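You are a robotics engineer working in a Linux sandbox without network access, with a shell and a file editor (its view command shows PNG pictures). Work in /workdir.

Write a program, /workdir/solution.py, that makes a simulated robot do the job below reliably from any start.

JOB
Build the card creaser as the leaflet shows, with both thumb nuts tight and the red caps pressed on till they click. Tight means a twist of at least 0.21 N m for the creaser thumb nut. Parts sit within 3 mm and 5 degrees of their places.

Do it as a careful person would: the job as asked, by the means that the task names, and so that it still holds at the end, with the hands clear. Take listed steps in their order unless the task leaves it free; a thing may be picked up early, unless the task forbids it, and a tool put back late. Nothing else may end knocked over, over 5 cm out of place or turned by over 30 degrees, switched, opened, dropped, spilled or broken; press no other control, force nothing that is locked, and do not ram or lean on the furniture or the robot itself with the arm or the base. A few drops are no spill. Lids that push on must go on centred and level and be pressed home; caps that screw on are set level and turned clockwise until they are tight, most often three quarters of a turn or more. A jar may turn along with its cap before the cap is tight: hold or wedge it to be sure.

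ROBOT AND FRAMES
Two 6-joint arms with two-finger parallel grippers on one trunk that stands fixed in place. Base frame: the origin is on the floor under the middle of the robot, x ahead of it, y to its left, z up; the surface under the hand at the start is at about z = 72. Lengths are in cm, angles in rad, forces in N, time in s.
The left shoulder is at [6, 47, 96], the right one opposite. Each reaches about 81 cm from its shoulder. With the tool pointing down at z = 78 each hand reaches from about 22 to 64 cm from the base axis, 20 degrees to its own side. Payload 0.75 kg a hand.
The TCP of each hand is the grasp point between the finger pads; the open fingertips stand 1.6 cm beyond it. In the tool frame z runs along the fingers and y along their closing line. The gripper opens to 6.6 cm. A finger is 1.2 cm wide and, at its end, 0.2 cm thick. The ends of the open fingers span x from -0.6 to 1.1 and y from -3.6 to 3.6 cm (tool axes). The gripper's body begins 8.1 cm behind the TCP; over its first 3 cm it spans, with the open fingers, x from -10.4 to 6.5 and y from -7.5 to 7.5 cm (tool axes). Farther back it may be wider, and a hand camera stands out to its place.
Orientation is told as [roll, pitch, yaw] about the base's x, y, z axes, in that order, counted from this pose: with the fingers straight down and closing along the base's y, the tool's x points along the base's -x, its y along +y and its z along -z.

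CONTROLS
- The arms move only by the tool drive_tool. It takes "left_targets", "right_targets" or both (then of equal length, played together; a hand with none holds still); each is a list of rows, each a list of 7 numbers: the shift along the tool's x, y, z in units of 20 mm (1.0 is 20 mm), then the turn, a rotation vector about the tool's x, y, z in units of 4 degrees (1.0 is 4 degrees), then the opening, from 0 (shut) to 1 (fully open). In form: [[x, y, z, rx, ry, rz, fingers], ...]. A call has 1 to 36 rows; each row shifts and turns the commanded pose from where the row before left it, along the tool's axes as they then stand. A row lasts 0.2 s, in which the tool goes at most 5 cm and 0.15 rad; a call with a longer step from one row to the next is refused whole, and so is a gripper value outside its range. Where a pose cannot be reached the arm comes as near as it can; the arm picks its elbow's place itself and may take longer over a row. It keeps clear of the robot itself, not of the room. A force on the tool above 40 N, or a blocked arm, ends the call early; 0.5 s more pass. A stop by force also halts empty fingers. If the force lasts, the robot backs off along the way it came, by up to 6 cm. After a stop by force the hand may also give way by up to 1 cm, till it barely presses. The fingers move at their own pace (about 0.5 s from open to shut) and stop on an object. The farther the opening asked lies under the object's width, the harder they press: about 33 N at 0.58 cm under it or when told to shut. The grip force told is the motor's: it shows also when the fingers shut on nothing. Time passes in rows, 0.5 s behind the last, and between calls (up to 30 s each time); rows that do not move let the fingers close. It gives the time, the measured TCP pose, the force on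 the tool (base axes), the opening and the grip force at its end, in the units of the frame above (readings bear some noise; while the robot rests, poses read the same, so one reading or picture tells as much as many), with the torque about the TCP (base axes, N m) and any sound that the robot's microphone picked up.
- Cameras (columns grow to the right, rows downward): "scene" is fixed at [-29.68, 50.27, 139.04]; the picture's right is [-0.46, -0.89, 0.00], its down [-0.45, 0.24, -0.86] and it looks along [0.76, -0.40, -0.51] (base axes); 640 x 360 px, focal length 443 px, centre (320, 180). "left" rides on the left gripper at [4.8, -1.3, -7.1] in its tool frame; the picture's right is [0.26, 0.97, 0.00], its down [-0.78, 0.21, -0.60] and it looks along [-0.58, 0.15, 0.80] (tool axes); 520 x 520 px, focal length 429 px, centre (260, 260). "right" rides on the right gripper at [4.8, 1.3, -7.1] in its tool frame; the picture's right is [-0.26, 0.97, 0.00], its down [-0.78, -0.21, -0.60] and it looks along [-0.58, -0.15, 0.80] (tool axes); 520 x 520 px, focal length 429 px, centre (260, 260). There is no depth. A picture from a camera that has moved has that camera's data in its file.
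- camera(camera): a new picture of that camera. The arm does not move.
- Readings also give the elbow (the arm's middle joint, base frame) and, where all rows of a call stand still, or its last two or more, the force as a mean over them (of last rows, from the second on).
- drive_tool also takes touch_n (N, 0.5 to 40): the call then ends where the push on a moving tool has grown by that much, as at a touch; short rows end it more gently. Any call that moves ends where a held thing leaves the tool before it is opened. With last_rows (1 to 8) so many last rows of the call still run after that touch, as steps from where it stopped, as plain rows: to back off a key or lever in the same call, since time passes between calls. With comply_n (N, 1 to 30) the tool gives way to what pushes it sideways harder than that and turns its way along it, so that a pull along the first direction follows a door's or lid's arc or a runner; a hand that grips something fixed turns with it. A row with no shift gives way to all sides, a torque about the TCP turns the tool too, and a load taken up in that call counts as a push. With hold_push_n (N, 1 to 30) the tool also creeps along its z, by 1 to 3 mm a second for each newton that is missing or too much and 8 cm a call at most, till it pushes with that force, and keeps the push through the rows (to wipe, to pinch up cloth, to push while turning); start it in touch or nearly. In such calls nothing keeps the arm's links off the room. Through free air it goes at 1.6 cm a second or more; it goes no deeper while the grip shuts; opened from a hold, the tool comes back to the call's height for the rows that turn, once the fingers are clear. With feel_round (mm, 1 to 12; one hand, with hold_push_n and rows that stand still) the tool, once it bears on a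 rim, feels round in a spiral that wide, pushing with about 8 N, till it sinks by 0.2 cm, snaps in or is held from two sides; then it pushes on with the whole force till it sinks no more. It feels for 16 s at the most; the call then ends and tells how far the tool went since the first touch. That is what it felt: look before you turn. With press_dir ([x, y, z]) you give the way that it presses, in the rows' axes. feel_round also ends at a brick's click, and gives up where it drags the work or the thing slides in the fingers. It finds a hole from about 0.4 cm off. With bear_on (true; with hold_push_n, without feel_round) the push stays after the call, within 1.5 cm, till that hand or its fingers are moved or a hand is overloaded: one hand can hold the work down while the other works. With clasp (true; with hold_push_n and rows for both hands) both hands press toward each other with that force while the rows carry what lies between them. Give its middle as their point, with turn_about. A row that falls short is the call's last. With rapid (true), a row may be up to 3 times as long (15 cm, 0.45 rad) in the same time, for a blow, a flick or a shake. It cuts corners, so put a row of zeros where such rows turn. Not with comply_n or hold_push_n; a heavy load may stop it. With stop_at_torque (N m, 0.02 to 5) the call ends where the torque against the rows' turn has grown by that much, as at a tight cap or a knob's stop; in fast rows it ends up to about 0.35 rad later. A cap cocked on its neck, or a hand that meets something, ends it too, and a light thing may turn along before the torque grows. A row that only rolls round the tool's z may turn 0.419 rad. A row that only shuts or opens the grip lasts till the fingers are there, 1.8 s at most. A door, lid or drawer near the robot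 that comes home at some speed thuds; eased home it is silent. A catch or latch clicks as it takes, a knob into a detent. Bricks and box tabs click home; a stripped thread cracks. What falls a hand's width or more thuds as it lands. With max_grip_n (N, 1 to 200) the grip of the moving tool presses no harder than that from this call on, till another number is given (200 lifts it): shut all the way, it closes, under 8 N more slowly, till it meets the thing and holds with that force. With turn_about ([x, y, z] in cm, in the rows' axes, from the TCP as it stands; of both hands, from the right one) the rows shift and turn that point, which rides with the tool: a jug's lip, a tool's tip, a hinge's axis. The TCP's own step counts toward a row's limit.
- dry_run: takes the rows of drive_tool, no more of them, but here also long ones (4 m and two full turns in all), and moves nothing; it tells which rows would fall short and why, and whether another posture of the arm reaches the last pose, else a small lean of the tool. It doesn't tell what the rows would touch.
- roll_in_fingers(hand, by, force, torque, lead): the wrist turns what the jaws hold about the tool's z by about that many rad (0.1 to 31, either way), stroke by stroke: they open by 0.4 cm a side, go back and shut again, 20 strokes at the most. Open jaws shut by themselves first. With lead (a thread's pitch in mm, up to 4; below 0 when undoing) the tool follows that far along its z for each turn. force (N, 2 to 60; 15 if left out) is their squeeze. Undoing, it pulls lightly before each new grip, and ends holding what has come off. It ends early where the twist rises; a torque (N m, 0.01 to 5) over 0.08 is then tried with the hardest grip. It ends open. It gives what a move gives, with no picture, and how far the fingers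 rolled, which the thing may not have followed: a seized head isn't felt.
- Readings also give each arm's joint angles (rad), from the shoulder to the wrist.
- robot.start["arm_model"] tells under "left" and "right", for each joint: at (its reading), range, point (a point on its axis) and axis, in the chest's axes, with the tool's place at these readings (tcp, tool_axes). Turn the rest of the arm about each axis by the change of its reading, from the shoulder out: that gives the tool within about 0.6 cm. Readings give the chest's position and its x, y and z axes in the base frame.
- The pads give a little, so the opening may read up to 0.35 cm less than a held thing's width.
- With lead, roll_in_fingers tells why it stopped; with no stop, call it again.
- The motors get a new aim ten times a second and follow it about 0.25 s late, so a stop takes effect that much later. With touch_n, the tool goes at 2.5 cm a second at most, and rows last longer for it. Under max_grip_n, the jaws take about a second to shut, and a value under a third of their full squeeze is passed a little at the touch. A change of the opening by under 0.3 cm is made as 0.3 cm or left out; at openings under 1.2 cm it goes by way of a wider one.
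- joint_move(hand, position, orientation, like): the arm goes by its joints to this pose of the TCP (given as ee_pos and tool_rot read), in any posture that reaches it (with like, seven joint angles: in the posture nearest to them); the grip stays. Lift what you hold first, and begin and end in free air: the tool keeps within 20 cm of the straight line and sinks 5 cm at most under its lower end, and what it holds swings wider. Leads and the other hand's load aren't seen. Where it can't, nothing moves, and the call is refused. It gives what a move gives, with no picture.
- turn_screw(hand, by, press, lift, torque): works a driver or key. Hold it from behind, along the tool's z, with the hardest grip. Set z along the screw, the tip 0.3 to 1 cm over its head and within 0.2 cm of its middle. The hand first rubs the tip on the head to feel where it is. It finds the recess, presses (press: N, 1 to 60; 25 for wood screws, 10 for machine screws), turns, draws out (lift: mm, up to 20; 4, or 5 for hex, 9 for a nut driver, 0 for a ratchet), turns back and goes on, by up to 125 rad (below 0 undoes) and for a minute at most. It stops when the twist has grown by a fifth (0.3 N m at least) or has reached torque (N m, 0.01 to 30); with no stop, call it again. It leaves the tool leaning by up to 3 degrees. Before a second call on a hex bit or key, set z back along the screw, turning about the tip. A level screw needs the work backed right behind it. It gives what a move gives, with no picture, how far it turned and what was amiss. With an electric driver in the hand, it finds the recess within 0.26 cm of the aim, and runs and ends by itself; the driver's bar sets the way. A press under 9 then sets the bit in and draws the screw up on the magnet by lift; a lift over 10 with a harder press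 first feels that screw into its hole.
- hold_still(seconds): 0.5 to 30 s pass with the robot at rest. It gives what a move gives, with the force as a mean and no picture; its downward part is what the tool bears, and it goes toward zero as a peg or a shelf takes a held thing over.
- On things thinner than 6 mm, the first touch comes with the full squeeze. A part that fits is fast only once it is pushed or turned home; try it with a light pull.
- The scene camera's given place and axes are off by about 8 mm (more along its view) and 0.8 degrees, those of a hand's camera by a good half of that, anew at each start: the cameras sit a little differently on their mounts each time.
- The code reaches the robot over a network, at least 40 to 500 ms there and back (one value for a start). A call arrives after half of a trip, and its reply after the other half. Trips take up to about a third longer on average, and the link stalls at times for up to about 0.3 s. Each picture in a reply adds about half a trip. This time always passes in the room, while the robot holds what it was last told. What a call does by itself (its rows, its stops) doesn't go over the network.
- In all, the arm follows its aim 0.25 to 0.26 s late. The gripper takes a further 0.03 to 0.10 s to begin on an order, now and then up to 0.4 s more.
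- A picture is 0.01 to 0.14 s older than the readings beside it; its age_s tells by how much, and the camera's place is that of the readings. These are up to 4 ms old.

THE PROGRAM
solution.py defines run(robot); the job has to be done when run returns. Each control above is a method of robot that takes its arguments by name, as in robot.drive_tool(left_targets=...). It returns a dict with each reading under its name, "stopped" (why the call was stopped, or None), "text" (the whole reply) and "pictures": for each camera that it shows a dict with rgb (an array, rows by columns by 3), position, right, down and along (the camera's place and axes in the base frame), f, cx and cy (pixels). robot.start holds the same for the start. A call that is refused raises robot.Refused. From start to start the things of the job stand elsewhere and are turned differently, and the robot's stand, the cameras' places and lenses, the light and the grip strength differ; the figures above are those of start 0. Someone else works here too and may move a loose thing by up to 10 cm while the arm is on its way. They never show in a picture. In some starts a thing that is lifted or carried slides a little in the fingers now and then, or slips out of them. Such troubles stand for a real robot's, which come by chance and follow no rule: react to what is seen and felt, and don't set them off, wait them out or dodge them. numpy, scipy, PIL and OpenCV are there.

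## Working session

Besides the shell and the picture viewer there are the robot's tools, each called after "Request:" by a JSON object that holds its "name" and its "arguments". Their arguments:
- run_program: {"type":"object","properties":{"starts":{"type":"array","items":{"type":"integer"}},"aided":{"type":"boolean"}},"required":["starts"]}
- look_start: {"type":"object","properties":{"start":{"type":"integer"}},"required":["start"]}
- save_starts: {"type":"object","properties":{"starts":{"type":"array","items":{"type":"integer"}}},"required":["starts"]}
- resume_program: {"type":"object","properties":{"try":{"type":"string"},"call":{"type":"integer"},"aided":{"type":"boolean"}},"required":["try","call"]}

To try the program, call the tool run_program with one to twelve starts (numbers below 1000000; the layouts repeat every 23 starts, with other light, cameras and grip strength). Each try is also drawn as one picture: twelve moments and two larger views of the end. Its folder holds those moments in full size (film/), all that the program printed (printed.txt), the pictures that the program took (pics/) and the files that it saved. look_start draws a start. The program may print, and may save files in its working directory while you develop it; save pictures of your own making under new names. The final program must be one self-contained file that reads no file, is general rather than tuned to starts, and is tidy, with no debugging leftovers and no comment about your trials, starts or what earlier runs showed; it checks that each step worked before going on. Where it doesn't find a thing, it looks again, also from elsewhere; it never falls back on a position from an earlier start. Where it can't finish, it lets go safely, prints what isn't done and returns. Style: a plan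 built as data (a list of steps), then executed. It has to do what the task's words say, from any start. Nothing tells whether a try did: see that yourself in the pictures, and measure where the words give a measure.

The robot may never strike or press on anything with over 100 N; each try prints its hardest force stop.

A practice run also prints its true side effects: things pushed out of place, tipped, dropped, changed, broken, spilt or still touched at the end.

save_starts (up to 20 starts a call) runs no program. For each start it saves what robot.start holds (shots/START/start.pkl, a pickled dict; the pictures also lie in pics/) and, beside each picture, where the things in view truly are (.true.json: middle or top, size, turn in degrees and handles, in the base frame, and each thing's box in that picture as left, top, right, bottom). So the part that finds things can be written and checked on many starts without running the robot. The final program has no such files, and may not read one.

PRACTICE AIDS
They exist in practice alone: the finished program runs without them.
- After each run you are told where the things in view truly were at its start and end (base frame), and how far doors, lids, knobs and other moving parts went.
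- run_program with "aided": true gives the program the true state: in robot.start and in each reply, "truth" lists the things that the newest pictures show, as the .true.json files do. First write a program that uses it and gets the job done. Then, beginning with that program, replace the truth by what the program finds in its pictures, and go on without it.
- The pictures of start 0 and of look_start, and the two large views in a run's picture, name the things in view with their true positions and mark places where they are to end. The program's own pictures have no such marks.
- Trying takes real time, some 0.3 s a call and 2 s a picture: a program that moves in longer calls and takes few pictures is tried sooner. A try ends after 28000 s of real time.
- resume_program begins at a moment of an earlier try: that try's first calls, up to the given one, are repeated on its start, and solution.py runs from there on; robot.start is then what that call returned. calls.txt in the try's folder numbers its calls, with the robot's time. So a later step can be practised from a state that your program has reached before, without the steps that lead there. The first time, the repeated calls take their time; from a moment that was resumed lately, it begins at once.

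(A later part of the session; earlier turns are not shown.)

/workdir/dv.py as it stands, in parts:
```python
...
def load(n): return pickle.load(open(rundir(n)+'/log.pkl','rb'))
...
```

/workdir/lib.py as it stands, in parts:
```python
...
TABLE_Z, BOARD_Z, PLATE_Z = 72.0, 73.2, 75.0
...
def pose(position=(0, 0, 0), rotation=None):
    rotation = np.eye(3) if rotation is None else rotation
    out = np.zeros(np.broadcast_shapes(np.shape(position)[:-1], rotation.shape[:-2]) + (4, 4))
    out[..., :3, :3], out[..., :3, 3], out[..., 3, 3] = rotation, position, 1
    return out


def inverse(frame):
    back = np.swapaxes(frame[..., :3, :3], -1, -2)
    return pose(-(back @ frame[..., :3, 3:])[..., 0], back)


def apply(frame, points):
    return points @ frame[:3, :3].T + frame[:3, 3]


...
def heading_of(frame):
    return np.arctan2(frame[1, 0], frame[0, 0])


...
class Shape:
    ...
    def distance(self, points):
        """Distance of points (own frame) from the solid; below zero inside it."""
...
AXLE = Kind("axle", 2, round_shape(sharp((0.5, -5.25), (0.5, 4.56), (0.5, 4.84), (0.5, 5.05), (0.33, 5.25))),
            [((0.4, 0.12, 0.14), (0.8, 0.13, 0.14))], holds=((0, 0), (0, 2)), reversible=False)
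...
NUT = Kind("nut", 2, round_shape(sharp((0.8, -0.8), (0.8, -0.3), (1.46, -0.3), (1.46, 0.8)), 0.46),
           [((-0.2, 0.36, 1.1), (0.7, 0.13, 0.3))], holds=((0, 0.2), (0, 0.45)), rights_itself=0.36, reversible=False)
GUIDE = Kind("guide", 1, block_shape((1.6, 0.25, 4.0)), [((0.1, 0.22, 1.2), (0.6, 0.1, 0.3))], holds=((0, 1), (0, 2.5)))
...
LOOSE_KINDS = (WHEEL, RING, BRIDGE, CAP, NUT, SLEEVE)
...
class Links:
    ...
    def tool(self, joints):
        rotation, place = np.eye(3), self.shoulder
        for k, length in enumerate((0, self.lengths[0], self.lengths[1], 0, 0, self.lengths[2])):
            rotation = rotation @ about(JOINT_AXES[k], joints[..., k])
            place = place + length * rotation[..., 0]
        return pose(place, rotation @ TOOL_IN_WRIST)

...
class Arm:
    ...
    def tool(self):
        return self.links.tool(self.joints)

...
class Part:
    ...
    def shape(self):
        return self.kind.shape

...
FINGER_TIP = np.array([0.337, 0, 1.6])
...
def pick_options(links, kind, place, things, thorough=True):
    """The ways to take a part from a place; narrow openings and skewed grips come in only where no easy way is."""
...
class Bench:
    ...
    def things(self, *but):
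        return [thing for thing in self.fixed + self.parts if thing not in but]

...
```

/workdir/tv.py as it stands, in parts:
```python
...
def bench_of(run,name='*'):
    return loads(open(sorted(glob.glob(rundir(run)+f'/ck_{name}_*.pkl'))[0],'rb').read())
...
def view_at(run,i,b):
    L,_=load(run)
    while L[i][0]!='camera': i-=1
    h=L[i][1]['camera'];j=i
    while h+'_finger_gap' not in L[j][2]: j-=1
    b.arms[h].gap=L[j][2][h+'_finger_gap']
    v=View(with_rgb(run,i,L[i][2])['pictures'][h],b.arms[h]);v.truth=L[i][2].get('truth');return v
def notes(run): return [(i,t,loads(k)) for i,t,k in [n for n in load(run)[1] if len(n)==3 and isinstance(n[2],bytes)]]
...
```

```bash
cd /workdir; cat src/p_build.py
```

```text
# ---------------------------------------------------------------- fitting parts

AXLE_MIDDLE, LAYER, ATTEMPTS = 3.9, 1.4, 9
AXLE_TOP = AXLE_MIDDLE + AXLE.height / 2
SEARCH = [0 * X] * 2 + [radius * turn(2.4 * k * Z) @ X for k, radius in enumerate(np.linspace(0.07, 0.22, 14))]
THREADED = (WHEEL, RING, SLEEVE)
NUT_GAP, THREAD_LEAD = 4.0, 0.125
TIGHT, BEARING, JOINT_DRAG = 0.21, 0.1, 0.06


@dataclass(eq=False)
class Step:
    """A part and its place in the base's frame.

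    meets: the height at which its foot meets its hole, axle or post
    proud: how far above its place it comes to rest until it is fastened
    fasten: the action that takes it home from there
    """
    name: str
    kind: Kind
    place: np.ndarray
    meets: float
    proud: float = 0.0
    fasten: str = None

    @property
    def side(self):
        return int(np.sign(self.place[1, 3]))

    def seat(self, base):
        entry = self.meets + self.kind.height / 2 - self.place[2, 3] - self.proud
        return Seat(base @ shifted(self.place, self.proud * Z), entry,
                    fall=entry - self.kind.height if self.kind in THREADED else 0)


class Builder(Handler):
    """Puts the creaser together.

    leans tells for each side how far the loose axle's tip stands off its place;
    placed is the part that has been let go at the present step's place.
    """

    def __init__(self, robot):
        super().__init__(robot)
        self.fitted, self.leans, self.placed = [], {1: 0 * X, -1: 0 * X}, None

    def place_of(self, step):
        """A step's place in the base's frame, with its axle's lean."""
        share = 1 if step.kind is AXLE else (step.meets == AXLE_TOP) * step.place[2, 3] / AXLE_TOP
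        return shifted(step.place, share * self.leans.get(step.side, 0))

    def shape_with(self, steps):
        return functools.reduce(lambda shape, step: shape.joined(step.kind.shape, self.place_of(step)), steps, BASE)

    def remodel(self):
        self.creaser.shape = self.shape_with(self.fitted)

    def landmarks(self):
        """The shape of what sits firmly in the creaser, and the things that may hide it."""
        loose = [step for step in self.fitted if step.meets == AXLE_TOP or step.kind is AXLE]
        return (self.shape_with([step for step in self.fitted if step not in loose]),
                [Part(step.kind, self.creaser.pose @ self.place_of(step)) for step in loose] + self.things(self.creaser, self.board))

    def sight_creaser(self, view):
        """The creaser's pose as an arm makes it out from where it is."""
        shape, others = self.landmarks()
        fit = fit_edges(shape, self.creaser.pose, [view], (10, 8) + FINE, (0.07, 0.07, 0.02, 0.001, 0.001, 0.004), others)
        trace("creaser", fit.support, fit.count, difference(fit.pose, self.creaser.pose), shape=shape, pose=fit.pose)  #DEV
        return fit

    def locate_creaser(self):
        """Finds the creaser anew, in case it has been moved."""
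        middle, yaw = apply(self.creaser.pose, BASE_MIDDLE + 4 * Z), heading_of(self.creaser.pose)
        arm = min(self.arms.values(), key=lambda arm: (arm.held is not None, norm(middle - arm.links.shoulder)))
        for swing in (0, 50, -50):
            view = self.look_at(arm, middle, swing, -15, 34)
            for guess in [self.creaser.pose, *base_guesses(view, yaw + np.arange(-0.6, 0.7, 0.15))[:6]]:
                fit = fit_edges(self.creaser.shape, levelled(guess, PLATE_Z), [view], (14, 12, 10, 8) + FINE,
                                (3, 3, 0.05, 0.003, 0.003, 0.2), self.things(self.creaser, self.board), 6)
                trace("locate", fit.support, fit.count, difference(fit.pose, self.creaser.pose), shape=self.creaser.shape, pose=fit.pose)  #DEV
                if fit.support > 0.5 and fit.count > 100:
                    self.creaser.pose = levelled(fit.pose, PLATE_Z)
                    return

    def sight_tip(self, side, view, base):
        """Measures an axle's lean: near the last known one or, failing that, anywhere within its play."""
        upright, best = base @ pose((0, side * AXLE_Y, AXLE_TOP - 1)), 0.62
        for starts in ([self.leans[side]], [0 * X, *circle(0, 0.4, 0.3)[0], *circle(0, 0.8, 0.4)[0]]):
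            for start in starts if best < 0.85 else ():
                fit = fit_edges(PEG.shape, upright @ pose(start), [view], (12, 8) + FINE, (0.3, 0.3, 0.01, 0.02, 0.02, 0.02),
                                [Thing(BASE, base)], spacing=3)
                lean = apply(inverse(upright), fit.pose[:3, 3]) * (1, 1, 0)
                worth = fit.support + 0.4 * groove_match(PEG, fit.pose, [view])
                if worth > best and fit.support > 0.45 and fit.count > 20 and norm(lean) < 1.3:
                    best, self.leans[side] = worth, lean
                    seen = fit  #DEV
        if best > 0.62: trace("tip", side, seen.support, seen.count, best, self.leans[side][:2], shape=PEG.shape, pose=seen.pose)  #DEV

    def sight_tips(self):
        """Measures both axles' lean against the base and its posts; gives the base's pose."""
        middle = apply(self.creaser.pose, (AXLE_TOP - 2) * Z)
        view = self.look_at(self.nearest_arm(middle), middle, 0, -10, 24)
        base = self.sight_creaser(view).pose
        for side in self.leans:
            self.sight_tip(side, view, base)
        self.remodel()
        return base

    def straighten_axles(self):
        """Pinches each leaning axle by its tip and stands it upright, so that the bridge's holes will find it."""
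        errors = {1: 0 * X, -1: 0 * X}
        for _ in range(6):
            base = self.sight_tips()
            side = max(self.leans, key=lambda side: norm(self.leans[side]))
            if norm(self.leans[side]) < 0.12:
                return
            place = base @ pose((0, side * AXLE_Y, AXLE_TOP - 1) + self.leans[side])
            picks = [(pick, arm) for arm in self.arms.values() for pick in pick_options(arm.links, PEG, place, self.things(), False)]
            if not picks:
                return
            pick, arm = min(picks, key=lambda option: option[0].cost)
            arm.opening = pick.gap
            self.travel(arm, arm.links.joints(shifted(pick.tool, HOVER * pick.back)), 2.0)
            arm.glide(pick.tool)
            arm.settle(pick.tool, 0.1, 0.2)
            arm.set_fingers(0)
            errors[side] = errors[side] + (0.7 * self.leans[side] if errors[side].any() else 1e-6)
            arm.settle(shifted(pick.tool, -base[:3, :3] @ (self.leans[side] + errors[side])), 0.04, 0.3)
            arm.set_fingers(pick.gap)
            arm.glide(shifted(arm.tool, HOVER * pick.back))
            self.leans[side] = 0 * X

    def clear_sight(self, arm, view):
        """The creaser's pose from the view or, if that shows too little of it, from where more will show."""
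        fits, here, (shape, others) = [self.sight_creaser(view)], arm.tool, self.landmarks()
        shifts = np.array([length * way + 2 * Z for length in (4.5, 9) for way in circle(0, 1, 0.75)[0]] + [6 * Z])
        asides = pose(here[:3, 3] + shifts, here[:3, :3])
        cost = posture_cost(arm.links, asides) + 0.15 * np.linalg.norm(shifts, axis=1)
        for share in (0.5, 1):
            cost += room_cost(clearance(shifted(asides, (share - 1) * shifts), arm.balls, self.things(arm.held)) - 1)
        others.remove(arm.held)
        for k, aside in enumerate(asides):
            points = visible_edges(shape, self.creaser.pose, view.moved(aside), others + [Part(arm.held.kind, aside @ arm.in_hand)], 4)[0]
            cost[k] -= min(len(points), 200) / 40
        for k in np.argsort(cost)[:min(np.isfinite(cost).sum(), 3)]:
            if fits[-1].count < 100 or fits[-1].support < 0.55:
                arm.glide(asides[k], 1.2)
                fits.append(self.sight_creaser(arm.look()))
                arm.glide(here, 1.2)
        fit = max(fits, key=lambda fit: fit.support ** 2 * min(fit.count, 100))
        if fit.count > 40 and fit.support < 0.4:
            raise Setback("the creaser isn't where it was")
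        return fit.pose if fit.count > 40 else self.creaser.pose

    @staticmethod
    def line_up(arm, place):
        """The tool's pose with the held part in a place, turned about its axis as little as need be."""
        held = arm.tool @ arm.in_hand
        if arm.held.shape.turned:
            place = pose(place[:3, 3], turn_onto(held[:3, 2], place[:3, 2]) @ held[:3, :3])
        elif place[:3, 0] @ held[:3, 0] < 0:
            place = spun(place, np.pi)
        return place @ inverse(arm.in_hand)

    def enter(self, arm, step, seat):
        """Starts the held part on its hole, axle or post with light pushes; gives the tool's pose with the part seated."""
        lean = self.creaser.pose[:3, :3] @ self.leans[step.side] if step.meets == AXLE_TOP else 0
        for k, offset in enumerate(SEARCH):
            if k % 4 == 3:
                self.measure_held(arm, arm.look())
            if k % 4 == 3 or k == 0:
                home = self.line_up(arm, seat.pose)
            aim = shifted(home, lean + offset + seat.entry * Z)
            if k == 0:
                arm.glide(shifted(aim, 0.8 * Z))
            arm.settle(shifted(aim, 0.3 * Z), 0.07, 0.17, 0.03 if step.kind.shape.turned else 0.007, 5)
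            above = difference(arm.tool, aim)  #DEV
            arm.touching = True
            arm.nudge(shifted(aim, -0.7 * Z), 0.2)
            trace("push", k, above[[0, 1, 2, 5]], difference(arm.tool, shifted(home, seat.entry * Z)), arm.force)  #DEV
            inside = aim[2, 3] - (0.48 if step.kind is BRIDGE else 0.35)
            if step.kind in (AXLE, GUIDE, BRIDGE) and inside < arm.tool[2, 3] < aim[2, 3] - 0.12:
                arm.press(4, sway=3.5)
                inside -= 0.15
                trace("swayed", difference(arm.tool, shifted(home, seat.entry * Z)), arm.force)  #DEV
            if arm.tool[2, 3] < inside:
                return home
            arm.nudge(shifted(aim, 0.5 * Z))
            arm.touching = False
        raise Setback(f"the {step.kind.name} didn't go on")

    @staticmethod
    def lower(arm, goal):
        """Slides the held part down in stages, working it loose where it sticks. What is threaded may slide on by itself."""
        kind, stalls = arm.held.kind, 0
        while (height := arm.tool[2, 3] - goal[2, 3]) > 0.3 and stalls < 3:
            arm.glide(shifted(goal, max(height - (0.8 if kind in (BRIDGE, GUIDE) else 2.2), 0) * Z), 0.5)
            trace("lowered", difference(arm.tool, goal), arm.force, stalls)  #DEV
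            if arm.tool[2, 3] - goal[2, 3] > max(height - 0.25, 0.3):
                stalls += 1
                arm.press(2 * stalls, sway=3.5)
                arm.press(-2 * stalls)
        if kind not in THREADED:
            if height > 0.45:
                raise Setback(f"the {kind.name} stuck on its way down")
            arm.press(3)
            trace("seated", difference(arm.tool, goal), arm.force)  #DEV
            arm.press(-3)
        arm.settle(shifted(goal, (arm.tool - goal)[2, 3] * Z), 0.07, 0.3, tries=2)

    def fetch(self, step):
        """Takes a part for the step and gives that move; or, where all lie too awkwardly, shoves one and gives None."""
        if not any(part.kind is step.kind for part in self.parts):
            self.search(step.kind)
        if step.kind is BRIDGE:
            self.straighten_axles()
        elif step.kind in (WHEEL, RING) and self.tried:
            self.sight_tips()
        parts = [part for part in self.parts if part.kind is step.kind]
        move = self.choose(parts, step.seat(self.creaser.pose))
        trace("==", step.name, move.cost, move.arm and move.arm.hand, move.pick and np.degrees(angle(move.pick.tool[:3, 2], -Z)), len(move.seats or ()))  #DEV
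        hardship = move.pick.cost + self.misgiving(move.pick.tool) if np.isfinite(move.cost) else np.inf
        if hardship > 2 * AWKWARD and any(self.shove(part, hardship - 1) for part in parts):
            return None
        if not np.isfinite(move.cost):
            raise Setback(f"no {step.kind.name} was found that the arms can bring to its place")
        self.take(move)
        return move

    def bring(self, step):
        """Moves a part for the step, be it in a hand already or not: to its place, or to a rest on the way there."""
        held = [Move(0, arm, arm.held, None, [step.seat(self.creaser.pose)]) for arm in self.arms.values() if arm.held is not None]
        move = held[0] if held else self.fetch(step)
        if move is None:
            return
        arm, part = move.arm, move.part
        seat, tool, drop, view = self.carry(arm, move.seats)
        if not seat.entry:
            return self.put_down(arm, seat, tool, drop)
        seat, self.placed, arm.snapped = step.seat(self.clear_sight(arm, view)), part, False
        try:
            home = self.enter(arm, step, seat)
            self.lower(arm, shifted(home, drop * Z))
        except Setback:
            arm.touching, self.placed = True, None if arm.held else part
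            arm.glide(shifted(arm.tool, (tool[2, 3] + seat.entry + OVER_SEAT - arm.tool[2, 3]) * Z), 0.5)
            raise
        self.let_go(arm, home[2, 3] + max(seat.entry + 2.5, 6) - arm.tool[2, 3], open_gap(part.kind, 0.8))

    def confirm(self, step, least=0.5):
        """Sees that the part has come to its place, looking from other sides as long as there is doubt."""
        part, self.placed, middle = self.placed, None, apply(self.creaser.pose, step.place[:3, 3])
        part.pose, part.score = self.creaser.pose @ step.place, 0
        for swing in (None, 0, 70, -70, 35):
            view = self.busy_arm.look() if swing is None else self.look_at(self.nearest_arm(middle), middle, swing, 15, 22)
            base = self.sight_creaser(view)
            if swing is not None and base.support < 0.45:
                self.locate_creaser()
                base = self.sight_creaser(view)
            place, others = base.pose @ self.place_of(step), [Thing(self.creaser.shape, base.pose)]
            fits = [fit_edges(part.shape, shifted(place, height * Z), [view], (12, 8) + FINE, (0.2, 0.2, 0.3, 0.05, 0.05, 0.05), others)
                    for height in {0, step.proud}]
            fit = max(fits, key=lambda fit: fit.support)
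            miss, colour = difference(fit.pose, place), colour_match(part.kind, fit.pose, [view], others)
            trace("check", fit.support, fit.count, fit.level, colour, miss, shape=part.shape, pose=fit.pose)  #DEV
            if fit.support * fit.count / (fit.count + 14) > least and fit.level > 0.3 and colour > 0.1 and norm(miss[:2]) < 0.5:
                part.pose, part.score = self.creaser.pose @ inverse(base.pose) @ fit.pose, fit.support
                if -0.3 < miss[2] < step.proud + 0.3:
                    break
        else:
            raise Setback(f"the {step.kind.name} hasn't come to its place")
        if base.support > 0.6 and base.count > 130:
            self.creaser.pose = levelled(between(self.creaser.pose, base.pose, 3)[1], PLATE_Z)
        if step.kind in (AXLE, WHEEL, RING):
            self.sight_tip(step.side, view, base.pose)
        elif step.kind is BRIDGE:
            self.leans = dict.fromkeys(self.leans, 0 * X)
        self.placed = part

    def sight_placed(self, arm):
        """Brings the placed part's position up to date as an arm makes it out from close by."""
        part = self.placed
        fit = fit_edges(part.shape, pose(part.centre), [arm.look()], (12, 8) + FINE, (0.3, 0.3, 0.3, 0.01, 0.01, 0.01), spacing=3)
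        trace("placed", fit.support, fit.count, apply(inverse(self.creaser.pose), fit.pose[:3, 3]), shape=part.shape, pose=fit.pose)  #DEV
        if fit.support < 0.4:
            arm.glide(backed(arm.tool, HOVER))
            raise Setback(f"the {part.kind.name} is lost from sight")
        part.pose = fit.pose

    @staticmethod
    def stroke(arm, path, stride):
        """Grips the nut and turns it along a path, feeling its twist at every so many postures; gives these twists.

        Long strides end once the nut bears, short ones once it is amply tight, and all where the hand strays.
        """
        arm.set_fingers(0)
        twists, arm.touching, places = [], True, arm.links.tool(path)[:, :3, 3]
        places += arm.tool[:3, 3] - places[0]
        for k in range(0, len(path) - 1, stride):
            arm.follow(path[k:k + stride + 1], 3.6)
            twists.append(arm.twist - JOINT_DRAG)
            strayed = norm(arm.tool[:3, 3] - places[k:k + stride + 1][-1])
            trace("twist", stride, arm.twist, arm.gap, strayed, arm.force)  #DEV
            if strayed > 0.35 or (twists[-1] > BEARING if stride > 1 else sum(twists[-2:]) > 2.9 * TIGHT):
                break
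        arm.set_fingers(NUT_GAP)
        arm.touching = False
        arm.follow(np.vstack([arm.joints, path[:k + stride + 1][::-1]]), 3.8)
        return twists

    def tighten(self, step):
        """Screws the placed nut down stroke by stroke, and stops once it has withstood the twist that makes it tight."""
        nut, home = self.placed, apply(self.creaser.pose, step.place[:3, 3])
        cost, tools, arm = min(((*widest_stroke(arm.links, home - 0.45 * Z, NUT_GAP, self.things(nut)), arm)
                                for arm in self.arms.values()), key=lambda option: option[0])
        if not np.isfinite(cost):
            raise Setback("the nut can't be reached for turning")
        turns, bears, margin, arm.opening = STROKE_STEP * len(tools) / (2 * np.pi), False, 0.3, NUT_GAP
        trace("stroke", arm.hand, cost, len(tools), np.degrees(angle(tools[0, :3, 2], -Z)))  #DEV
        tools = shifted(tools, -home - np.linspace(0, 1.3 * THREAD_LEAD * turns, len(tools))[:, None] * Z)
        self.travel(arm, arm.links.joints(backed(shifted(tools[0], nut.centre), 3)))
        arm.glide(shifted(tools[0], nut.centre))
        for _ in range(int(2 * step.proud / THREAD_LEAD / turns) + 10):
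            self.sight_placed(arm)
            path, proud = arm.links.joints(shifted(tools, nut.centre)), nut.centre[2] - home[2]
            arm.settle(shifted(tools[0], nut.centre), 0.08, 0.15)
            twists = self.stroke(arm, path[:16], 1) if bears else self.stroke(arm, path, 9 if proud < 0.35 else 18)
            if bears and proud < 0.25 and sum(sorted(twists)[-2:]) > 2 * (1 + margin) * TIGHT:
                return arm.glide(backed(arm.tool, HOVER))
            bore, bears = bears, max(twists) > BEARING
            margin = max(margin - 0.15 * (bore and bears), 0)
        arm.glide(backed(arm.tool, HOVER))
        raise Setback("the nut doesn't get tight")

    def press_home(self, step):
        """Presses on the placed cap with the shut fingertips, harder and harder till it clicks."""
        cap = self.placed
        if self.busy_arm.snapped:
            return
        top = cap.centre + CAP.height / 2 * Z
        headings, leans = (a.ravel() for a in np.meshgrid(np.radians(np.arange(0, 360, 15)), np.radians([0, 10, 20, 30, 40])))
        tools = pose(top + 0.5 * np.sin(leans)[:, None] * Z, facing(headings, leans)) @ pose(-FINGER_TIP - 0.5 * (leans > 0)[:, None] * X)
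        room = room_cost(clearance(tools, gripper_balls(2.0), self.things(cap), 1))
        costs = {arm: posture_cost(arm.links, tools, shifted(tools, HOVER * Z)) + room + 2 * leans for arm in self.arms.values()}
        arm = min(costs, key=lambda arm: costs[arm].min())
        tool, arm.opening, arm.snapped = tools[costs[arm].argmin()], 2.0, False
        self.travel(arm, arm.links.joints(shifted(tool, 2.5 * Z)))
        self.sight_placed(arm)
        tool = shifted(tool, cap.centre + CAP.height / 2 * Z - top)
        arm.set_fingers(0)
        arm.glide(shifted(tool, 0.6 * Z))
        arm.settle(shifted(tool, 0.2 * Z), 0.08, 0.15)
        arm.touching, pushed = True, 0
        arm.nudge(shifted(tool, -0.2 * Z))
        while not arm.snapped and pushed < 36 and arm.tool[2, 3] > tool[2, 3] - 0.6:
            arm.press(3)
            pushed += 3
            trace("press", pushed, difference(arm.tool, tool), arm.force)  #DEV
        stood = arm.tool[2, 3] > tool[2, 3] - 0.6
        arm.press(-pushed)
        self.let_go(arm, HOVER, 2.0)
        if not arm.snapped and not stood:
            raise Setback("the fingers slid off the cap")

    def make_way(self, steps):
        """Moves the parts that lie too awkwardly, or would once the creaser has grown, to better places."""
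        for kind in sorted(LOOSE_KINDS, key=lambda kind: norm(kind.shape.half)):
            last = max(k for k, step in enumerate(steps) if step.kind is kind)
            later, self.tried = [Thing(self.shape_with(steps[:last]), self.creaser.pose)], []
            for _ in range(ATTEMPTS // 2):
                try:
                    self.recover()
                    if not any(self.ease(part, steps[last].seat(self.creaser.pose), later) for part in self.parts if part.kind is kind):
                        break
                except Setback as setback:
                    trace("setback", setback)  #DEV
                    self.locate_creaser()

    def ease(self, part, seat, later):
        """Carries or pushes a part to where it will be easier to take, if that is worth it; tells whether it did."""
        cost = self.pick_cost(part.kind, part.pose, self.things(part) + later)
        if cost < AWKWARD:
            return False
        move = self.plan_move(part, [seat, *self.rests_for(part, later)], later)
        now = move.pick.cost if np.isfinite(move.cost) else np.inf
        trace("== ease", part.kind.name, cost, now, move.cost)  #DEV
        if now > AWKWARD and self.shove(part, min(now, cost, np.inf if part.kind is BRIDGE else 9) - 1, later):
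            return True
        if now < cost - 0.8:
            self.take(move)
            self.put_down(move.arm, *self.carry(move.arm, move.seats)[:3])
        return now < cost - 0.8

    def lacks(self, kind):
        return sum(thing.kind is kind for thing in self.parts + self.fitted) < kind.count

    def carry_out(self, step):
        """Does a step, going back over it after each setback.

        A part that was let go at its place, and was then seen neither there nor elsewhere, is looked for there once more.
        """
        trouble, released, self.tried, self.placed = None, None, [], None
        for attempt in range(ATTEMPTS):
            try:
                least = 0.5
                if trouble:
                    self.locate_creaser()
                if self.placed is None:
                    self.recover(keep_hold=step.kind in (AXLE, GUIDE) and attempt % 4 > 0)
                    if released and self.lacks(step.kind):
                        self.placed, released, least = released, None, 0.38
                        self.parts.append(self.placed)
                    else:
                        self.bring(step)
                        released = self.placed
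                if self.placed is not None:
                    self.confirm(step, least)
                    if step.fasten:
                        getattr(self, step.fasten)(step)
                        self.confirm(replace(step, proud=0), least)
                    self.parts.remove(self.placed)
                    self.fitted.append(step)
                    return self.remodel()
                trouble = None
            except Setback as setback:
                trouble = setback
                trace("setback", setback)  #DEV
        raise trouble or Setback(f"the {step.kind.name} took too many moves")


def leaflet():
    """The steps of the job, in the leaflet's order."""
    sides, across = (("left", 1), ("right", -1)), turn(np.pi / 2 * Z)
    steps = [Step(f"{name} axle", AXLE, pose((0, side * AXLE_Y, AXLE_MIDDLE)), 0) for name, side in sides]
    for layer in range(5):
        steps += [Step(f"{kind.name} of layer {layer + 1}", kind, pose((0, side * (-1) ** layer * AXLE_Y, (layer + 0.5) * LAYER)), AXLE_TOP)
                  for kind, side in ((RING, -1), (WHEEL, 1))]
    steps += [Step(f"{name} sleeve", SLEEVE, pose((0, side * POST_Y, SLEEVE.height / 2)), POST_TOP) for name, side in sides]
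    steps += [Step("bridge", BRIDGE, pose((0, 0, 7.6), across), POST_TOP)]
    steps += [Step(f"{name} nut", NUT, pose((0, side * POST_Y, 8.9)), POST_TOP, 0.75, "tighten") for name, side in sides]
    steps += [Step(f"{name} cap", CAP, pose((0, side * AXLE_Y, 9.2)), AXLE_TOP, 0.15, "press_home") for name, side in sides]
    return steps + [Step("feed guide", GUIDE, pose((*SLOT, 2.68)), 0)]


def run(robot):
    steps, builder = leaflet(), Builder(robot)
    try:
        builder.take_stock()
        checkpoint(builder, "stock")  #DEV
        builder.make_way(steps)
        for step in steps:
            checkpoint(builder, len(builder.fitted))  #DEV
            builder.carry_out(step)
        print("The creaser is built.")
    except Exception as trouble:
        import traceback; traceback.print_exc()  #DEV
        print(f"Stopped because {trouble}. Not done:", ", ".join(step.name for step in steps[len(builder.fitted):]))
    builder.withdraw()
```

```bash
cd /workdir; export OMP_NUM_THREADS=1; sed -i "s/^    n=0$/    n=0;g0=np.nan/" t80.py; python3 - <<'E'
import re
s=open('/workdir/t80.py').read()
print(s[:100])
E
python3 - <<'E'
from t52 import *
L,N=load('043_start100')
print([ (n[0],n[1]) for n in N if n[0] in range(1124,1131)], [type(x) for x in [n for n in N if n[0]==1126][0]])
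E
```

```text
"""how deep the fingertips sit on each held part"""
from t52 import *
import glob,os
rows=[]
for d iTraceback (most recent call last):
  File "<stdin>", line 3, in <module>
IndexError: list index out of range
```

```bash
cd /workdir; export OMP_NUM_THREADS=1; cat > t80.py <<'E'
"""how deep the fingertips sit on each held part"""
from t52 import *
import glob,os
K={k.name:k for k in (AXLE,GUIDE,*LOOSE_KINDS)};kinds={tuple(k.shape.half):k for k in K.values()}
rows=[]
for d in sorted(glob.glob('runs/043_start*'))+sorted(glob.glob('runs/041_start*')):
    run=os.path.basename(d)
    try: N=notes(run);L,_=load(run);b=bench_of(run,'stock')
    except Exception as e: print(run,e);continue
    n=0
    for i,t,k in N:
        if t=='examine': n=0;e=i
        if t=='held':
            kind=kinds.get(tuple(k['shape'].half))
            if kind is None: continue
            j=i
            while L[j][0]!='camera': j-=1
            h=L[j][1]['camera'];c=j
            while h+'_finger_gap' not in L[j][2]: j-=1
            g=L[j][2][h+'_finger_gap']
            gaps=[L[q][2][h+'_finger_gap'] for q in range(e,j+1) if h+'_finger_gap' in L[q][2]]
            g0=[x for x in gaps if x<kind.width+0.3];g0=g0[0] if g0 else np.nan
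            v=view_at(run,c,b);P,S=k['pose'],k['start']
            rows.append((run,i,kind.name,n,g0,g,apply(inverse(P)@v.tool,FINGER_TIP),apply(inverse(S)@v.tool,FINGER_TIP),(inverse(P)@v.tool)[:3,2],inverse(v.tool)@P));n+=1
pickle.dump(rows,open('/tmp/held.pkl','wb'))
E
time python3 t80.py; python3 - <<'E'
import pickle,numpy as np
R=pickle.load(open('/tmp/held.pkl','rb'))
for run,i,name,n,g0,g,tip,tip0,z,ih in R:
    if name=='nut' and n==0: print(run[:3],run[9:],i,'gap %.2f %.2f'%(g0,g),'plan',tip0[[0,1,2]].round(2),'seen',tip.round(2),'dir',z.round(2))
E
```

```text
043 100 765 gap 2.83 2.83 plan [ 0.42 -0.07 -0.22] seen [ 0.35  0.01 -0.19] dir [ 0.64  0.   -0.77]
043 100 1129 gap 2.94 2.87 plan [ 0.13 -0.1   0.07] seen [ 0.07 -0.01  0.23] dir [ 0.34 -0.07 -0.94]
043 101 623 gap 2.89 2.89 plan [ 0.11  0.03 -0.46] seen [ 0.15  0.02 -0.56] dir [ 0.18  0.02 -0.98]
043 101 919 gap 2.84 2.84 plan [ 0.19  0.19 -0.49] seen [ 0.09  0.01 -0.47] dir [ 0.17  0.   -0.99]
043 102 740 gap 2.81 2.81 plan [ 0.21  0.05 -0.29] seen [ 0.19  0.01 -0.31] dir [ 0.36  0.   -0.93]
043 102 938 gap 2.85 2.85 plan [ 0.   -0.   -0.56] seen [ 0.    0.01 -0.58] dir [ 0.03  0.01 -1.  ]
043 103 718 gap 2.92 2.92 plan [-0.07  0.03 -0.34] seen [-0.08 -0.03 -0.36] dir [-0.09 -0.05 -0.99]
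043 103 916 gap 2.82 2.82 plan [0.65 0.03 0.17] seen [0.67 0.07 0.14] dir [ 1.    0.   -0.07]
043 103 943 gap 2.82 2.82 plan [-0.75  0.02 -0.54] seen [-0.68 -0.02 -0.57] dir [-0.64 -0.02 -0.77]
043 108 737 gap 2.86 2.86 plan [ 0.01  0.13 -0.29] seen [ 0.06  0.02 -0.26] dir [ 0.    0.03 -1.  ]
043 108 762 gap 2.84 2.84 plan [ 0.21  0.09 -0.45] seen [ 0.34 -0.   -0.52] dir [ 0.19  0.   -0.98]
043 108 937 gap 2.90 2.90 plan [-0.07  0.07 -0.02] seen [-0.04  0.02 -0.07] dir [-0.59  0.02 -0.81]
043 93 659 gap 2.88 2.88 plan [ 0.21 -0.04 -0.51] seen [ 0.2   0.01 -0.49] dir [ 0.2  -0.   -0.98]
043 93 862 gap 2.91 2.91 plan [ 0.54 -0.08  0.33] seen [ 0.45 -0.    0.09] dir [0.93 0.01 0.37]
043 93 888 gap 2.88 2.88 plan [-0.29 -0.03 -0.11] seen [-0.28 -0.01  0.01] dir [-0.62  0.   -0.79]
043 94 1448 gap 2.84 2.84 plan [ 0.21 -0.03 -0.51] seen [ 0.15 -0.   -0.59] dir [ 0.18 -0.   -0.98]
043 94 1692 gap 2.92 2.92 plan [ 0.14 -0.03 -0.56] seen [ 0.29  0.01 -0.58] dir [ 0.18  0.01 -0.98]
043 95 98 gap 2.90 2.90 plan [ 0.35 -0.02 -0.22] seen [ 0.39  0.01 -0.19] dir [ 0.51  0.   -0.86]
043 95 792 gap 2.90 2.90 plan [ 0.2  -0.05 -0.37] seen [ 0.17 -0.01 -0.32] dir [ 0.18 -0.01 -0.98]
043 95 985 gap 2.83 2.83 plan [ 0.24  0.1  -0.46] seen [ 0.11  0.   -0.37] dir [ 0.29 -0.01 -0.96]
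043 96 627 gap 2.89 2.89 plan [ 0.38  0.07 -0.43] seen [ 0.32  0.01 -0.46] dir [ 0.52  0.01 -0.85]
043 96 836 gap 2.85 2.85 plan [-0.02  0.04 -0.53] seen [-0.08 -0.02 -0.51] dir [-0.04 -0.04 -1.  ]
043 97 867 gap 2.86 2.86 plan [ 0.33 -0.04 -0.53] seen [ 0.37 -0.   -0.47] dir [ 0.35  0.01 -0.94]
043 97 1093 gap 2.89 2.89 plan [ 0.43 -0.05 -0.4 ] seen [ 0.52  0.01 -0.39] dir [ 0.47  0.02 -0.88]
043 98 714 gap 2.88 2.88 plan [ 0.23 -0.03 -0.47] seen [ 0.27 -0.01 -0.5 ] dir [ 0.19 -0.01 -0.98]
043 98 1021 gap 2.90 2.90 plan [-0.09 -0.07 -0.49] seen [-0.06  0.   -0.55] dir [-0.   -0.02 -1.  ]
043 99 640 gap 2.85 2.85 plan [ 0.27  0.03 -0.55] seen [ 0.22  0.   -0.57] dir [ 0.36 -0.01 -0.93]
043 99 846 gap 2.89 2.89 plan [-0.06  0.02 -0.55] seen [-0.04  0.01 -0.53] dir [-0.03  0.01 -1.  ]
041 58 770 gap 2.83 2.83 plan [ 0.06 -0.07 -0.59] seen [ 0.13 -0.   -0.64] dir [ 0.01 -0.   -1.  ]
041 58 954 gap 2.88 2.88 plan [-0.26 -0.09 -0.37] seen [-0.28 -0.01 -0.36] dir [-0.35 -0.02 -0.94]
041 60 761 gap 2.91 2.91 plan [ 0.15  0.02 -0.51] seen [ 0.15 -0.   -0.47] dir [ 0.17 -0.02 -0.98]
041 60 949 gap 2.91 2.91 plan [ 0.26  0.07 -0.46] seen [-0.02  0.   -0.42] dir [ 0.36 -0.01 -0.93]
041 61 803 gap 2.90 2.90 plan [ 0.06  0.01 -0.59] seen [ 0.13  0.01 -0.64] dir [ 0.15  0.01 -0.99]
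041 61 1006 gap 2.83 2.83 plan [ 0.08 -0.07 -0.51] seen [ 0.03  0.01 -0.5 ] dir [ 0.03  0.02 -1.  ]
041 62 735 gap 2.83 2.83 plan [ 0.09  0.03 -0.55] seen [ 0.04  0.   -0.51] dir [ 0. -0. -1.]
041 62 760 gap 2.83 2.83 plan [ 0.13 -0.03 -0.52] seen [ 0.25  0.   -0.55] dir [ 0.19  0.   -0.98]
041 62 951 gap 2.88 2.88 plan [-0.43 -0.05 -0.32] seen [-0.44 -0.03 -0.48] dir [-0.59 -0.01 -0.81]
041 63 608 gap 2.87 2.87 plan [-0.05  0.07 -0.6 ] seen [ 0.01 -0.   -0.64] dir [-0.01 -0.   -1.  ]
041 63 793 gap 2.87 2.87 plan [ 0.18  0.04 -0.54] seen [ 0.15  0.01 -0.53] dir [ 0.18  0.01 -0.98]
041 64 695 gap 2.84 2.84 plan [ 0.28  0.   -0.37] seen [ 0.3   0.01 -0.3 ] dir [ 0.36  0.   -0.93]
041 64 883 gap 2.88 2.88 plan [ 0.67  0.11 -0.16] seen [ 0.59  0.01 -0.06] dir [ 0.87 -0.01 -0.49]
041 64 907 gap 2.88 2.88 plan [-0.03  0.01 -0.56] seen [-0.07  0.01 -0.54] dir [ 0.01  0.   -1.  ]
041 66 776 gap 2.91 2.91 plan [ 0.03 -0.03 -0.5 ] seen [ 0.03 -0.02 -0.61] dir [ 0.18 -0.03 -0.98]
041 66 1084 gap 2.89 2.89 plan [-0.1   0.04 -0.5 ] seen [-0.06  0.   -0.58] dir [ 0.01 -0.01 -1.  ]
041 67 648 gap 2.89 2.89 plan [ 0.15  0.14 -0.57] seen [ 0.09  0.   -0.6 ] dir [ 0.18  0.   -0.98]
041 67 836 gap 2.87 2.87 plan [ 0.04 -0.02 -0.56] seen [-0.02  0.   -0.52] dir [ 0.  0. -1.]
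041 69 845 gap 2.83 2.83 plan [-0.22  0.01 -0.15] seen [-0.15  0.02 -0.08] dir [-0.59  0.01 -0.8 ]
041 69 1229 gap 2.86 2.86 plan [-0.58  0.07 -0.16] seen [-0.58 -0.01 -0.19] dir [-0.88 -0.   -0.47]
041 69 1252 gap 2.86 2.86 plan [ 0.28  0.08 -0.48] seen [ 0.35 -0.   -0.54] dir [ 0.36 -0.01 -0.93]
041 69 1381 gap 2.83 2.83 plan [ 0.31 -0.05 -0.46] seen [ 0.35  0.   -0.53] dir [ 0.36  0.01 -0.93]
041 69 1506 gap 2.83 2.83 plan [-0.33 -0.05 -0.54] seen [-0.35 -0.   -0.54] dir [-0.35  0.   -0.94]
041 69 1627 gap 2.91 2.91 plan [ 0.28 -0.03 -0.48] seen [ 0.18 -0.   -0.5 ] dir [ 0.35 -0.01 -0.94]
041 69 1756 gap 2.91 2.91 plan [ 0.34  0.12 -0.35] seen [ 0.48  0.   -0.43] dir [ 0.5   0.   -0.87]
041 69 1893 gap 2.91 2.91 plan [ 0.31 -0.07 -0.45] seen [ 0.31 -0.   -0.46] dir [ 0.36 -0.   -0.93]
041 69 2026 gap 2.91 2.91 plan [ 0.28  0.03 -0.47] seen [ 0.24 -0.   -0.49] dir [ 0.35 -0.   -0.94]
real	2m18.534s
user	2m13.860s
sys	0m1.295s
```

```bash
cd /workdir; export OMP_NUM_THREADS=1; cat > t81.py <<'E'
from lib import *
import pickle
K={k.name:k for k in (AXLE,GUIDE,*LOOSE_KINDS)}
R=pickle.load(open('/tmp/held.pkl','rb'))
def bite(kind,ih):
    s=np.arange(0,2,0.02)
    pads=np.array([[FINGER_TIP+(0,side*(kind.width/2-0.25),-x) for x in s] for side in (1,-1)])
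    d=kind.shape.distance(apply(inverse(ih),pads.reshape(-1,3))).reshape(2,-1)
    return np.array([s[r<0].max(initial=0) for r in d])
out={}
for run,i,name,n,g0,g,tip,tip0,z,ih in R:
    out.setdefault(name,[]).append((bite(K[name],ih).min(),run[:3]+'/'+run[9:],i,n,g0,g))
for name,o in out.items():
    o.sort();print(name,len(o),'median %.2f'%o[len(o)//2][0],' | '.join('%.2f %s@%d#%d %.2f>%.2f'%x for x in o[:7]))
print('gap changes')
for name,o in out.items():
    print(name,' | '.join('%.2f %s@%d#%d %.2f>%.2f'%x for x in o if abs(x[4]-x[5])>0.04)[:900])
E
python3 t81.py; grep -h "left the tool" runs/04[0-3]*/trace.txt | wc -l; grep "left the tool\|thud" runs/0[34]*/trace.txt | cut -c1-110
```

```text
axle 100 median 1.98 0.00 041/59@98#0 0.87>0.87 | 0.00 041/59@101#1 0.87>0.87 | 0.00 041/59@104#2 0.87>0.87 | 0.00 041/59@107#3 0.87>0.87 | 0.96 043/97@123#0 0.86>0.88 | 1.08 043/97@126#1 0.86>0.88 | 1.12 043/97@129#2 0.86>0.88
ring 350 median 1.12 0.46 041/67@432#0 2.74>2.74 | 0.46 041/67@435#1 2.74>2.74 | 0.48 043/101@455#1 2.62>2.62 | 0.66 041/68@482#3 2.62>2.62 | 0.66 041/68@507#4 2.62>2.62 | 0.66 041/68@536#5 2.62>2.62 | 0.66 041/68@552#6 2.62>2.62
wheel 261 median 1.14 0.68 041/60@506#0 5.07>5.07 | 0.70 041/60@509#1 5.07>5.07 | 0.82 043/95@507#1 5.02>5.02 | 0.82 043/95@526#2 5.02>5.02 | 0.84 043/95@548#3 5.02>5.02 | 0.84 043/97@579#0 5.07>5.07 | 0.84 043/97@582#1 5.07>5.07
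sleeve 107 median 1.98 0.98 041/62@575#1 2.14>2.14 | 0.98 041/62@579#2 2.14>2.14 | 1.00 041/62@572#0 2.14>2.14 | 1.26 041/67@536#0 2.14>2.14 | 1.26 041/67@540#1 2.14>2.14 | 1.36 043/103@635#1 2.13>2.13 | 1.38 043/103@631#0 2.13>2.13
bridge 56 median 0.64 0.34 043/93@628#1 3.33>3.33 | 0.40 041/69@784#0 3.33>3.33 | 0.42 041/67@590#0 3.35>3.35 | 0.42 041/67@593#1 3.35>3.35 | 0.42 041/67@616#2 3.35>3.35 | 0.42 041/69@787#1 3.33>3.33 | 0.42 041/69@807#2 3.33>3.33
nut 147 median 1.36 0.50 043/100@1129#0 2.94>2.87 | 0.96 043/108@740#1 2.86>2.86 | 0.98 041/69@866#2 2.83>2.83 | 1.00 043/93@888#0 2.88>2.88 | 1.02 043/108@737#0 2.86>2.86 | 1.04 043/108@937#0 2.90>2.90 | 1.04 043/93@892#1 2.88>2.85
cap 104 median 1.52 0.80 041/58@1215#0 1.84>1.84 | 0.90 041/58@1219#1 1.84>1.84 | 1.00 043/101@1188#1 1.90>1.87 | 1.04 043/101@1183#0 1.90>1.90 | 1.22 043/103@1228#0 1.88>1.88 | 1.24 041/58@1195#1 1.89>1.84 | 1.26 041/58@1191#0 1.89>1.89
guide 41 median 1.98 1.66 043/97@1560#2 0.39>0.39 | 1.76 043/97@1554#0 0.39>0.39 | 1.76 043/97@1557#1 0.39>0.39 | 1.98 041/58@1303#0 0.39>0.39 | 1.98 041/58@1306#1 0.39>0.39 | 1.98 041/60@1273#0 0.39>0.39 | 1.98 041/60@1276#1 0.39>0.39
gap changes
axle 1.98 043/94@198#1 0.86>0.90
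ring 0.76 043/94@1239#1 2.70>2.66 | 0.82 043/94@1235#0 2.70>2.66 | 1.14 041/68@798#6 2.69>2.64 | 1.16 041/61@265#2 2.69>2.62
wheel 1.12 041/63@322#1 5.08>5.02 | 1.12 043/102@314#1 5.07>5.03
sleeve 1.46 041/63@539#0 2.17>2.12 | 1.46 041/63@542#1 2.17>2.12 | 1.48 041/63@545#2 2.17>2.12
bridge 
nut 0.50 043/100@1129#0 2.94>2.87
cap 1.24 041/58@1195#1 1.89>1.84
guide 
3
runs/034_start9/trace.txt:909 2300s ! drive_tool stopped in row 27 (right hand): the held thing left the tool;
runs/037_start48/trace.txt:1072 2611s ! drive_tool stopped in row 15 (right hand): the held thing left the too
runs/037_start50/trace.txt:902 2114s ! drive_tool stopped in row 21 (left hand): the held thing left the tool;
runs/037_start50/trace.txt:925 2169s ! drive_tool stopped in row 8 (left hand): the held thing left the tool; 
runs/037_start52/trace.txt:969 2284s ! drive_tool stopped in row 22 (right hand): the held thing left the tool
runs/037_start52/trace.txt:1008 2348s ! drive_tool stopped in row 6 (right hand): the held thing left the tool
runs/037_start52/trace.txt:1024 2375s ! drive_tool stopped in row 3 (right hand): the held thing left the tool
runs/037_start52/trace.txt:1066 2502s ! drive_tool stopped in row 16 (right hand): the held thing left the too
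runs/037_start53/trace.txt:630 1536s ! drive_tool stopped in row 6 (right hand): the held thing left the tool;
runs/037_start54/trace.txt:1212 3080s ! drive_tool stopped in row 23 (left hand): the held thing left the tool
runs/037_start54/trace.txt:1234 3141s ! drive_tool stopped in row 22 (left hand): the held thing left the tool
runs/037_start54/trace.txt:1266 3228s ! drive_tool stopped in row 17 (left hand): the held thing left the tool
runs/037_start54/trace.txt:1479 3824s ! drive_tool stopped in row 13 (right hand): the held thing left the too
runs/037_start54/trace.txt:1497 3872s ! drive_tool stopped in row 23 (right hand): the held thing left the too
runs/037_start54/trace.txt:1520 3933s ! drive_tool stopped in row 23 (right hand): the held thing left the too
runs/037_start54/trace.txt:1540 3986s ! drive_tool stopped in row 24 (right hand): the held thing left the too
runs/037_start55/trace.txt:827 1829s ! drive_tool None ['thud']
runs/041_start58/trace.txt:340 800s ! drive_tool stopped in row 8 (left hand): the held thing left the tool; t
runs/041_start68/trace.txt:1509 3979s ! drive_tool stopped in row 7 (left hand): the held thing left the tool;
runs/043_start100/trace.txt:1130 2676s ! drive_tool stopped in row 14 (right hand): the held thing left the to
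```

```bash
cd /workdir; export OMP_NUM_THREADS=1; cat > t82.py <<'E'
from t52 import *
b=bench_of('043_start100','16')
nut=[p for p in b.parts if p.kind is NUT][0]
print(nut.centre,nut.axis,b.board.pose[:3,3],heading_of(b.board.pose),BOARD_Z,TABLE_Z)
for t in b.things(nut): print(type(t).__name__,getattr(getattr(t,'kind',0),'name',''),t.pose[:3,3].round(1),t.shape.half.round(1))
for arm in b.arms.values():
    for p in sorted(pick_options(arm.links,NUT,nut.pose,b.things(nut)),key=lambda p:p.cost)[:12]:
        print(arm.hand,round(p.cost,2),apply(inverse(p.frame)@p.tool,FINGER_TIP).round(2),p.tool[:3,2].round(2),p.gap)
E
python3 t82.py; cat src/d_room.py
```

```text
[ 67.379 -28.577  73.982] [ 0.012 -0.006  1.   ] [50.555 -2.98  75.   ] -0.005765283468599281 73.2 72.0
Thing  [50.6 -3.  75. ] [16.8 38.   3. ]
Thing  [50.4 -2.9 75. ] [7.2 9.5 9.8]
Thing  [ 61.1 -27.5  76. ] [2.8 9.9 2.8]
Thing  [50.6 -3.  75. ] [60. 90. 26.]
Thing  [0. 0. 0.] [30.  90.  81.7]
Part guide [ 61.1 -34.   77.8] [1.6 0.2 4. ]
Part cap [ 39.4 -11.5  74. ] [1.  1.  0.9]
Part cap [ 54.4 -28.   73.9] [1.  1.  0.9]
right 3.61 [ 0.35 -0.12 -0.39] [ 0.43 -0.29 -0.86] 4.4
right 3.64 [ 0.17 -0.09 -0.01] [ 0.37 -0.09 -0.93] 4.4
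right 3.65 [ 0.07 -0.04  0.02] [ 0.37 -0.09 -0.93] 4.4
right 4.15 [ 0.5  -0.17 -0.4 ] [ 0.43 -0.29 -0.86] 4.4
right 4.22 [-0.5   0.17 -0.4 ] [ 0.43 -0.29 -0.86] 4.4
right 4.24 [-0.07  0.04  0.02] [ 0.33 -0.18 -0.93] 4.4
right 4.33 [-0.17  0.09 -0.01] [ 0.33 -0.18 -0.93] 4.4
right 4.36 [-0.35  0.12 -0.39] [ 0.43 -0.29 -0.86] 4.4


# ---------------------------------------------------------------- the gripper and the room it needs

OPEN_GAP = 6.6
FINGERS_DOWN = np.diag([-1.0, 1.0, -1.0])
FINGER_SECTIONS = ((1.6, 0.337, 0.5, -0.007, 0.164), (-4.0, -0.14, 2.06, 0.56, 2.68), (-5.6, 0, 2.8, 0.7, 3.4),
                   (-7.8, 0, 2.6, 0.7, 3.6))
GRIPPER_BLOCKS = (((-2.6, -7.5, -10.2), (2.6, 7.5, -7.8)), ((-10.4, -2.3, -13.5), (-5.0, 2.3, -9.3)),
                  ((2.6, -2.2, -9.5), (6.4, 2.2, -7.1)), ((-5.0, -2.5, -20.0), (3.0, 2.5, -10.2)))


@dataclass(eq=False)
class Thing:
    shape: Shape
    pose: np.ndarray


def finger_section(gap, side, z, middle, half, inner, outer):
    return [(middle + way * half, side * (gap / 2 + y), z) for way in (-1, 1) for y in (inner, outer)]


def finger_corners(gap, side, sections=2):
    """The corners of a finger in the tool frame: four at its tip, then four at each section further back."""
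    return np.array([corner for section in FINGER_SECTIONS[:sections] for corner in finger_section(gap, side, *section)])


def face_points(low, high, spacing):
    grid = np.array(list(itertools.product(*(np.linspace(a, b, int((b - a) / spacing) + 2) for a, b in zip(low, high)))))
    return grid[(np.isclose(grid, low) | np.isclose(grid, high)).any(1)]


@functools.cache
def gripper_balls(gap):
    """Balls (x, y, z, radius) that cover the gripper's surface, in the tool frame."""
    balls, sections = [], np.array(FINGER_SECTIONS[::-1])
    for z, side in itertools.product((1.6, 1.2, 0.7, 0.1, -0.6, -1.4, -2.2, -3.1, -4, -4.8, -5.6, -6.6), (1, -1)):
        corners = np.array(finger_section(gap, side, *(np.interp(z, sections[:, 0], c) for c in sections.T)))
        rim = np.unique(face_points(corners.min(0), corners.max(0), 0.9), axis=0)
        balls.append(np.c_[rim, np.full(len(rim), 0.05 * (1.6 - z))])
    for low, high in GRIPPER_BLOCKS:
        faces = face_points(low, high, 1.3 if high[2] > -8 else 2.2)
        balls.append(np.c_[faces, np.full(len(faces), 0.6 if high[2] > -8 else 1.0)])
    return np.vstack(balls)


def part_balls(kind, in_hand):
    """Points on the outside of a held part, as balls in the tool frame."""
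    points = face_points(-kind.shape.half, kind.shape.half, 0.8)
    if kind.shape.turned:
        points[:, :2] *= np.minimum(kind.width / 2 / np.maximum(np.linalg.norm(points[:, :2], axis=1, keepdims=True), 1e-6), 1)
    return np.c_[apply(in_hand, points), np.zeros(len(points))]


def clearance(tools, balls, things, most=3.0):
    """For each tool pose, how far the balls stay from the table and the things; no more than most is told."""
    points = balls[:, :3] @ np.swapaxes(tools[:, :3, :3], 1, 2) + tools[:, None, :3, 3]
    room = np.minimum(points[..., 2] - TABLE_Z - balls[:, 3], most)
    radii, lowest, highest = np.broadcast_to(balls[:, 3], room.shape), points.min(1), points.max(1)
    for thing in things:
        corners = apply(thing.pose, thing.shape.corners)
        low, high = corners.min(0) - most, corners.max(0) + most
        rows = np.flatnonzero(((highest > low) & (lowest < high)).all(1))
        row, ball = np.nonzero(((points[rows] > low) & (points[rows] < high)).all(-1))
        near = rows[row], ball
        room[near] = np.minimum(room[near], thing.shape.distance(apply(inverse(thing.pose), points[near])) - radii[near])
    return room.min(1)


def facing(heading, tilt):
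    """Tool rotations with the fingers tilted from straight down toward a heading, and closing level across it."""
    return about(2, heading) @ about(1, np.negative(tilt)) @ FINGERS_DOWN


def free_path(links, start, goal, balls, things):
    """The lowest smooth arc between two postures that stays clear, or None."""
    ends = links.tool(np.array([start, goal]))
    count = int(np.clip(2 * norm(difference(*ends) * (1, 1, 1, 8, 8, 8)), 20, 90))
    t, end_room = np.linspace(0, 1, count)[:, None], clearance(ends, balls, things)
    blend = np.hstack([(1 - t) ** 3, 3 * t * (1 - t) ** 2, 3 * t * t * (1 - t), t ** 3])
    detours = [[0 * Z] + [by * way for by in (5, 11, 18, 27) for way in (Z, -end[:3, 2])] for end in ends]
    detours = sorted(itertools.product(*detours), key=lambda lifts: norm(lifts[0]) + norm(lifts[1]))
    for margin, lifts in itertools.product((2.6, 1.2, 0.5), detours):
        vias = links.joints(shifted(ends, np.array(lifts)), least_bend=links.LOW[2])
        path = blend @ np.array([start, *np.clip(vias, links.LOW, links.HIGH), goal])
        tools = links.tool(path)
        way = np.r_[0, np.cumsum(np.linalg.norm(np.diff(tools[:, :3, 3], axis=0), axis=1))]
        near_ends = np.minimum(end_room[0] + 0.07 * margin * way, end_room[1] + 0.07 * margin * (way[-1] - way)) - 0.3
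        if (clearance(tools, balls, things) > np.minimum(near_ends, margin)).all():
            return path
    return None
```

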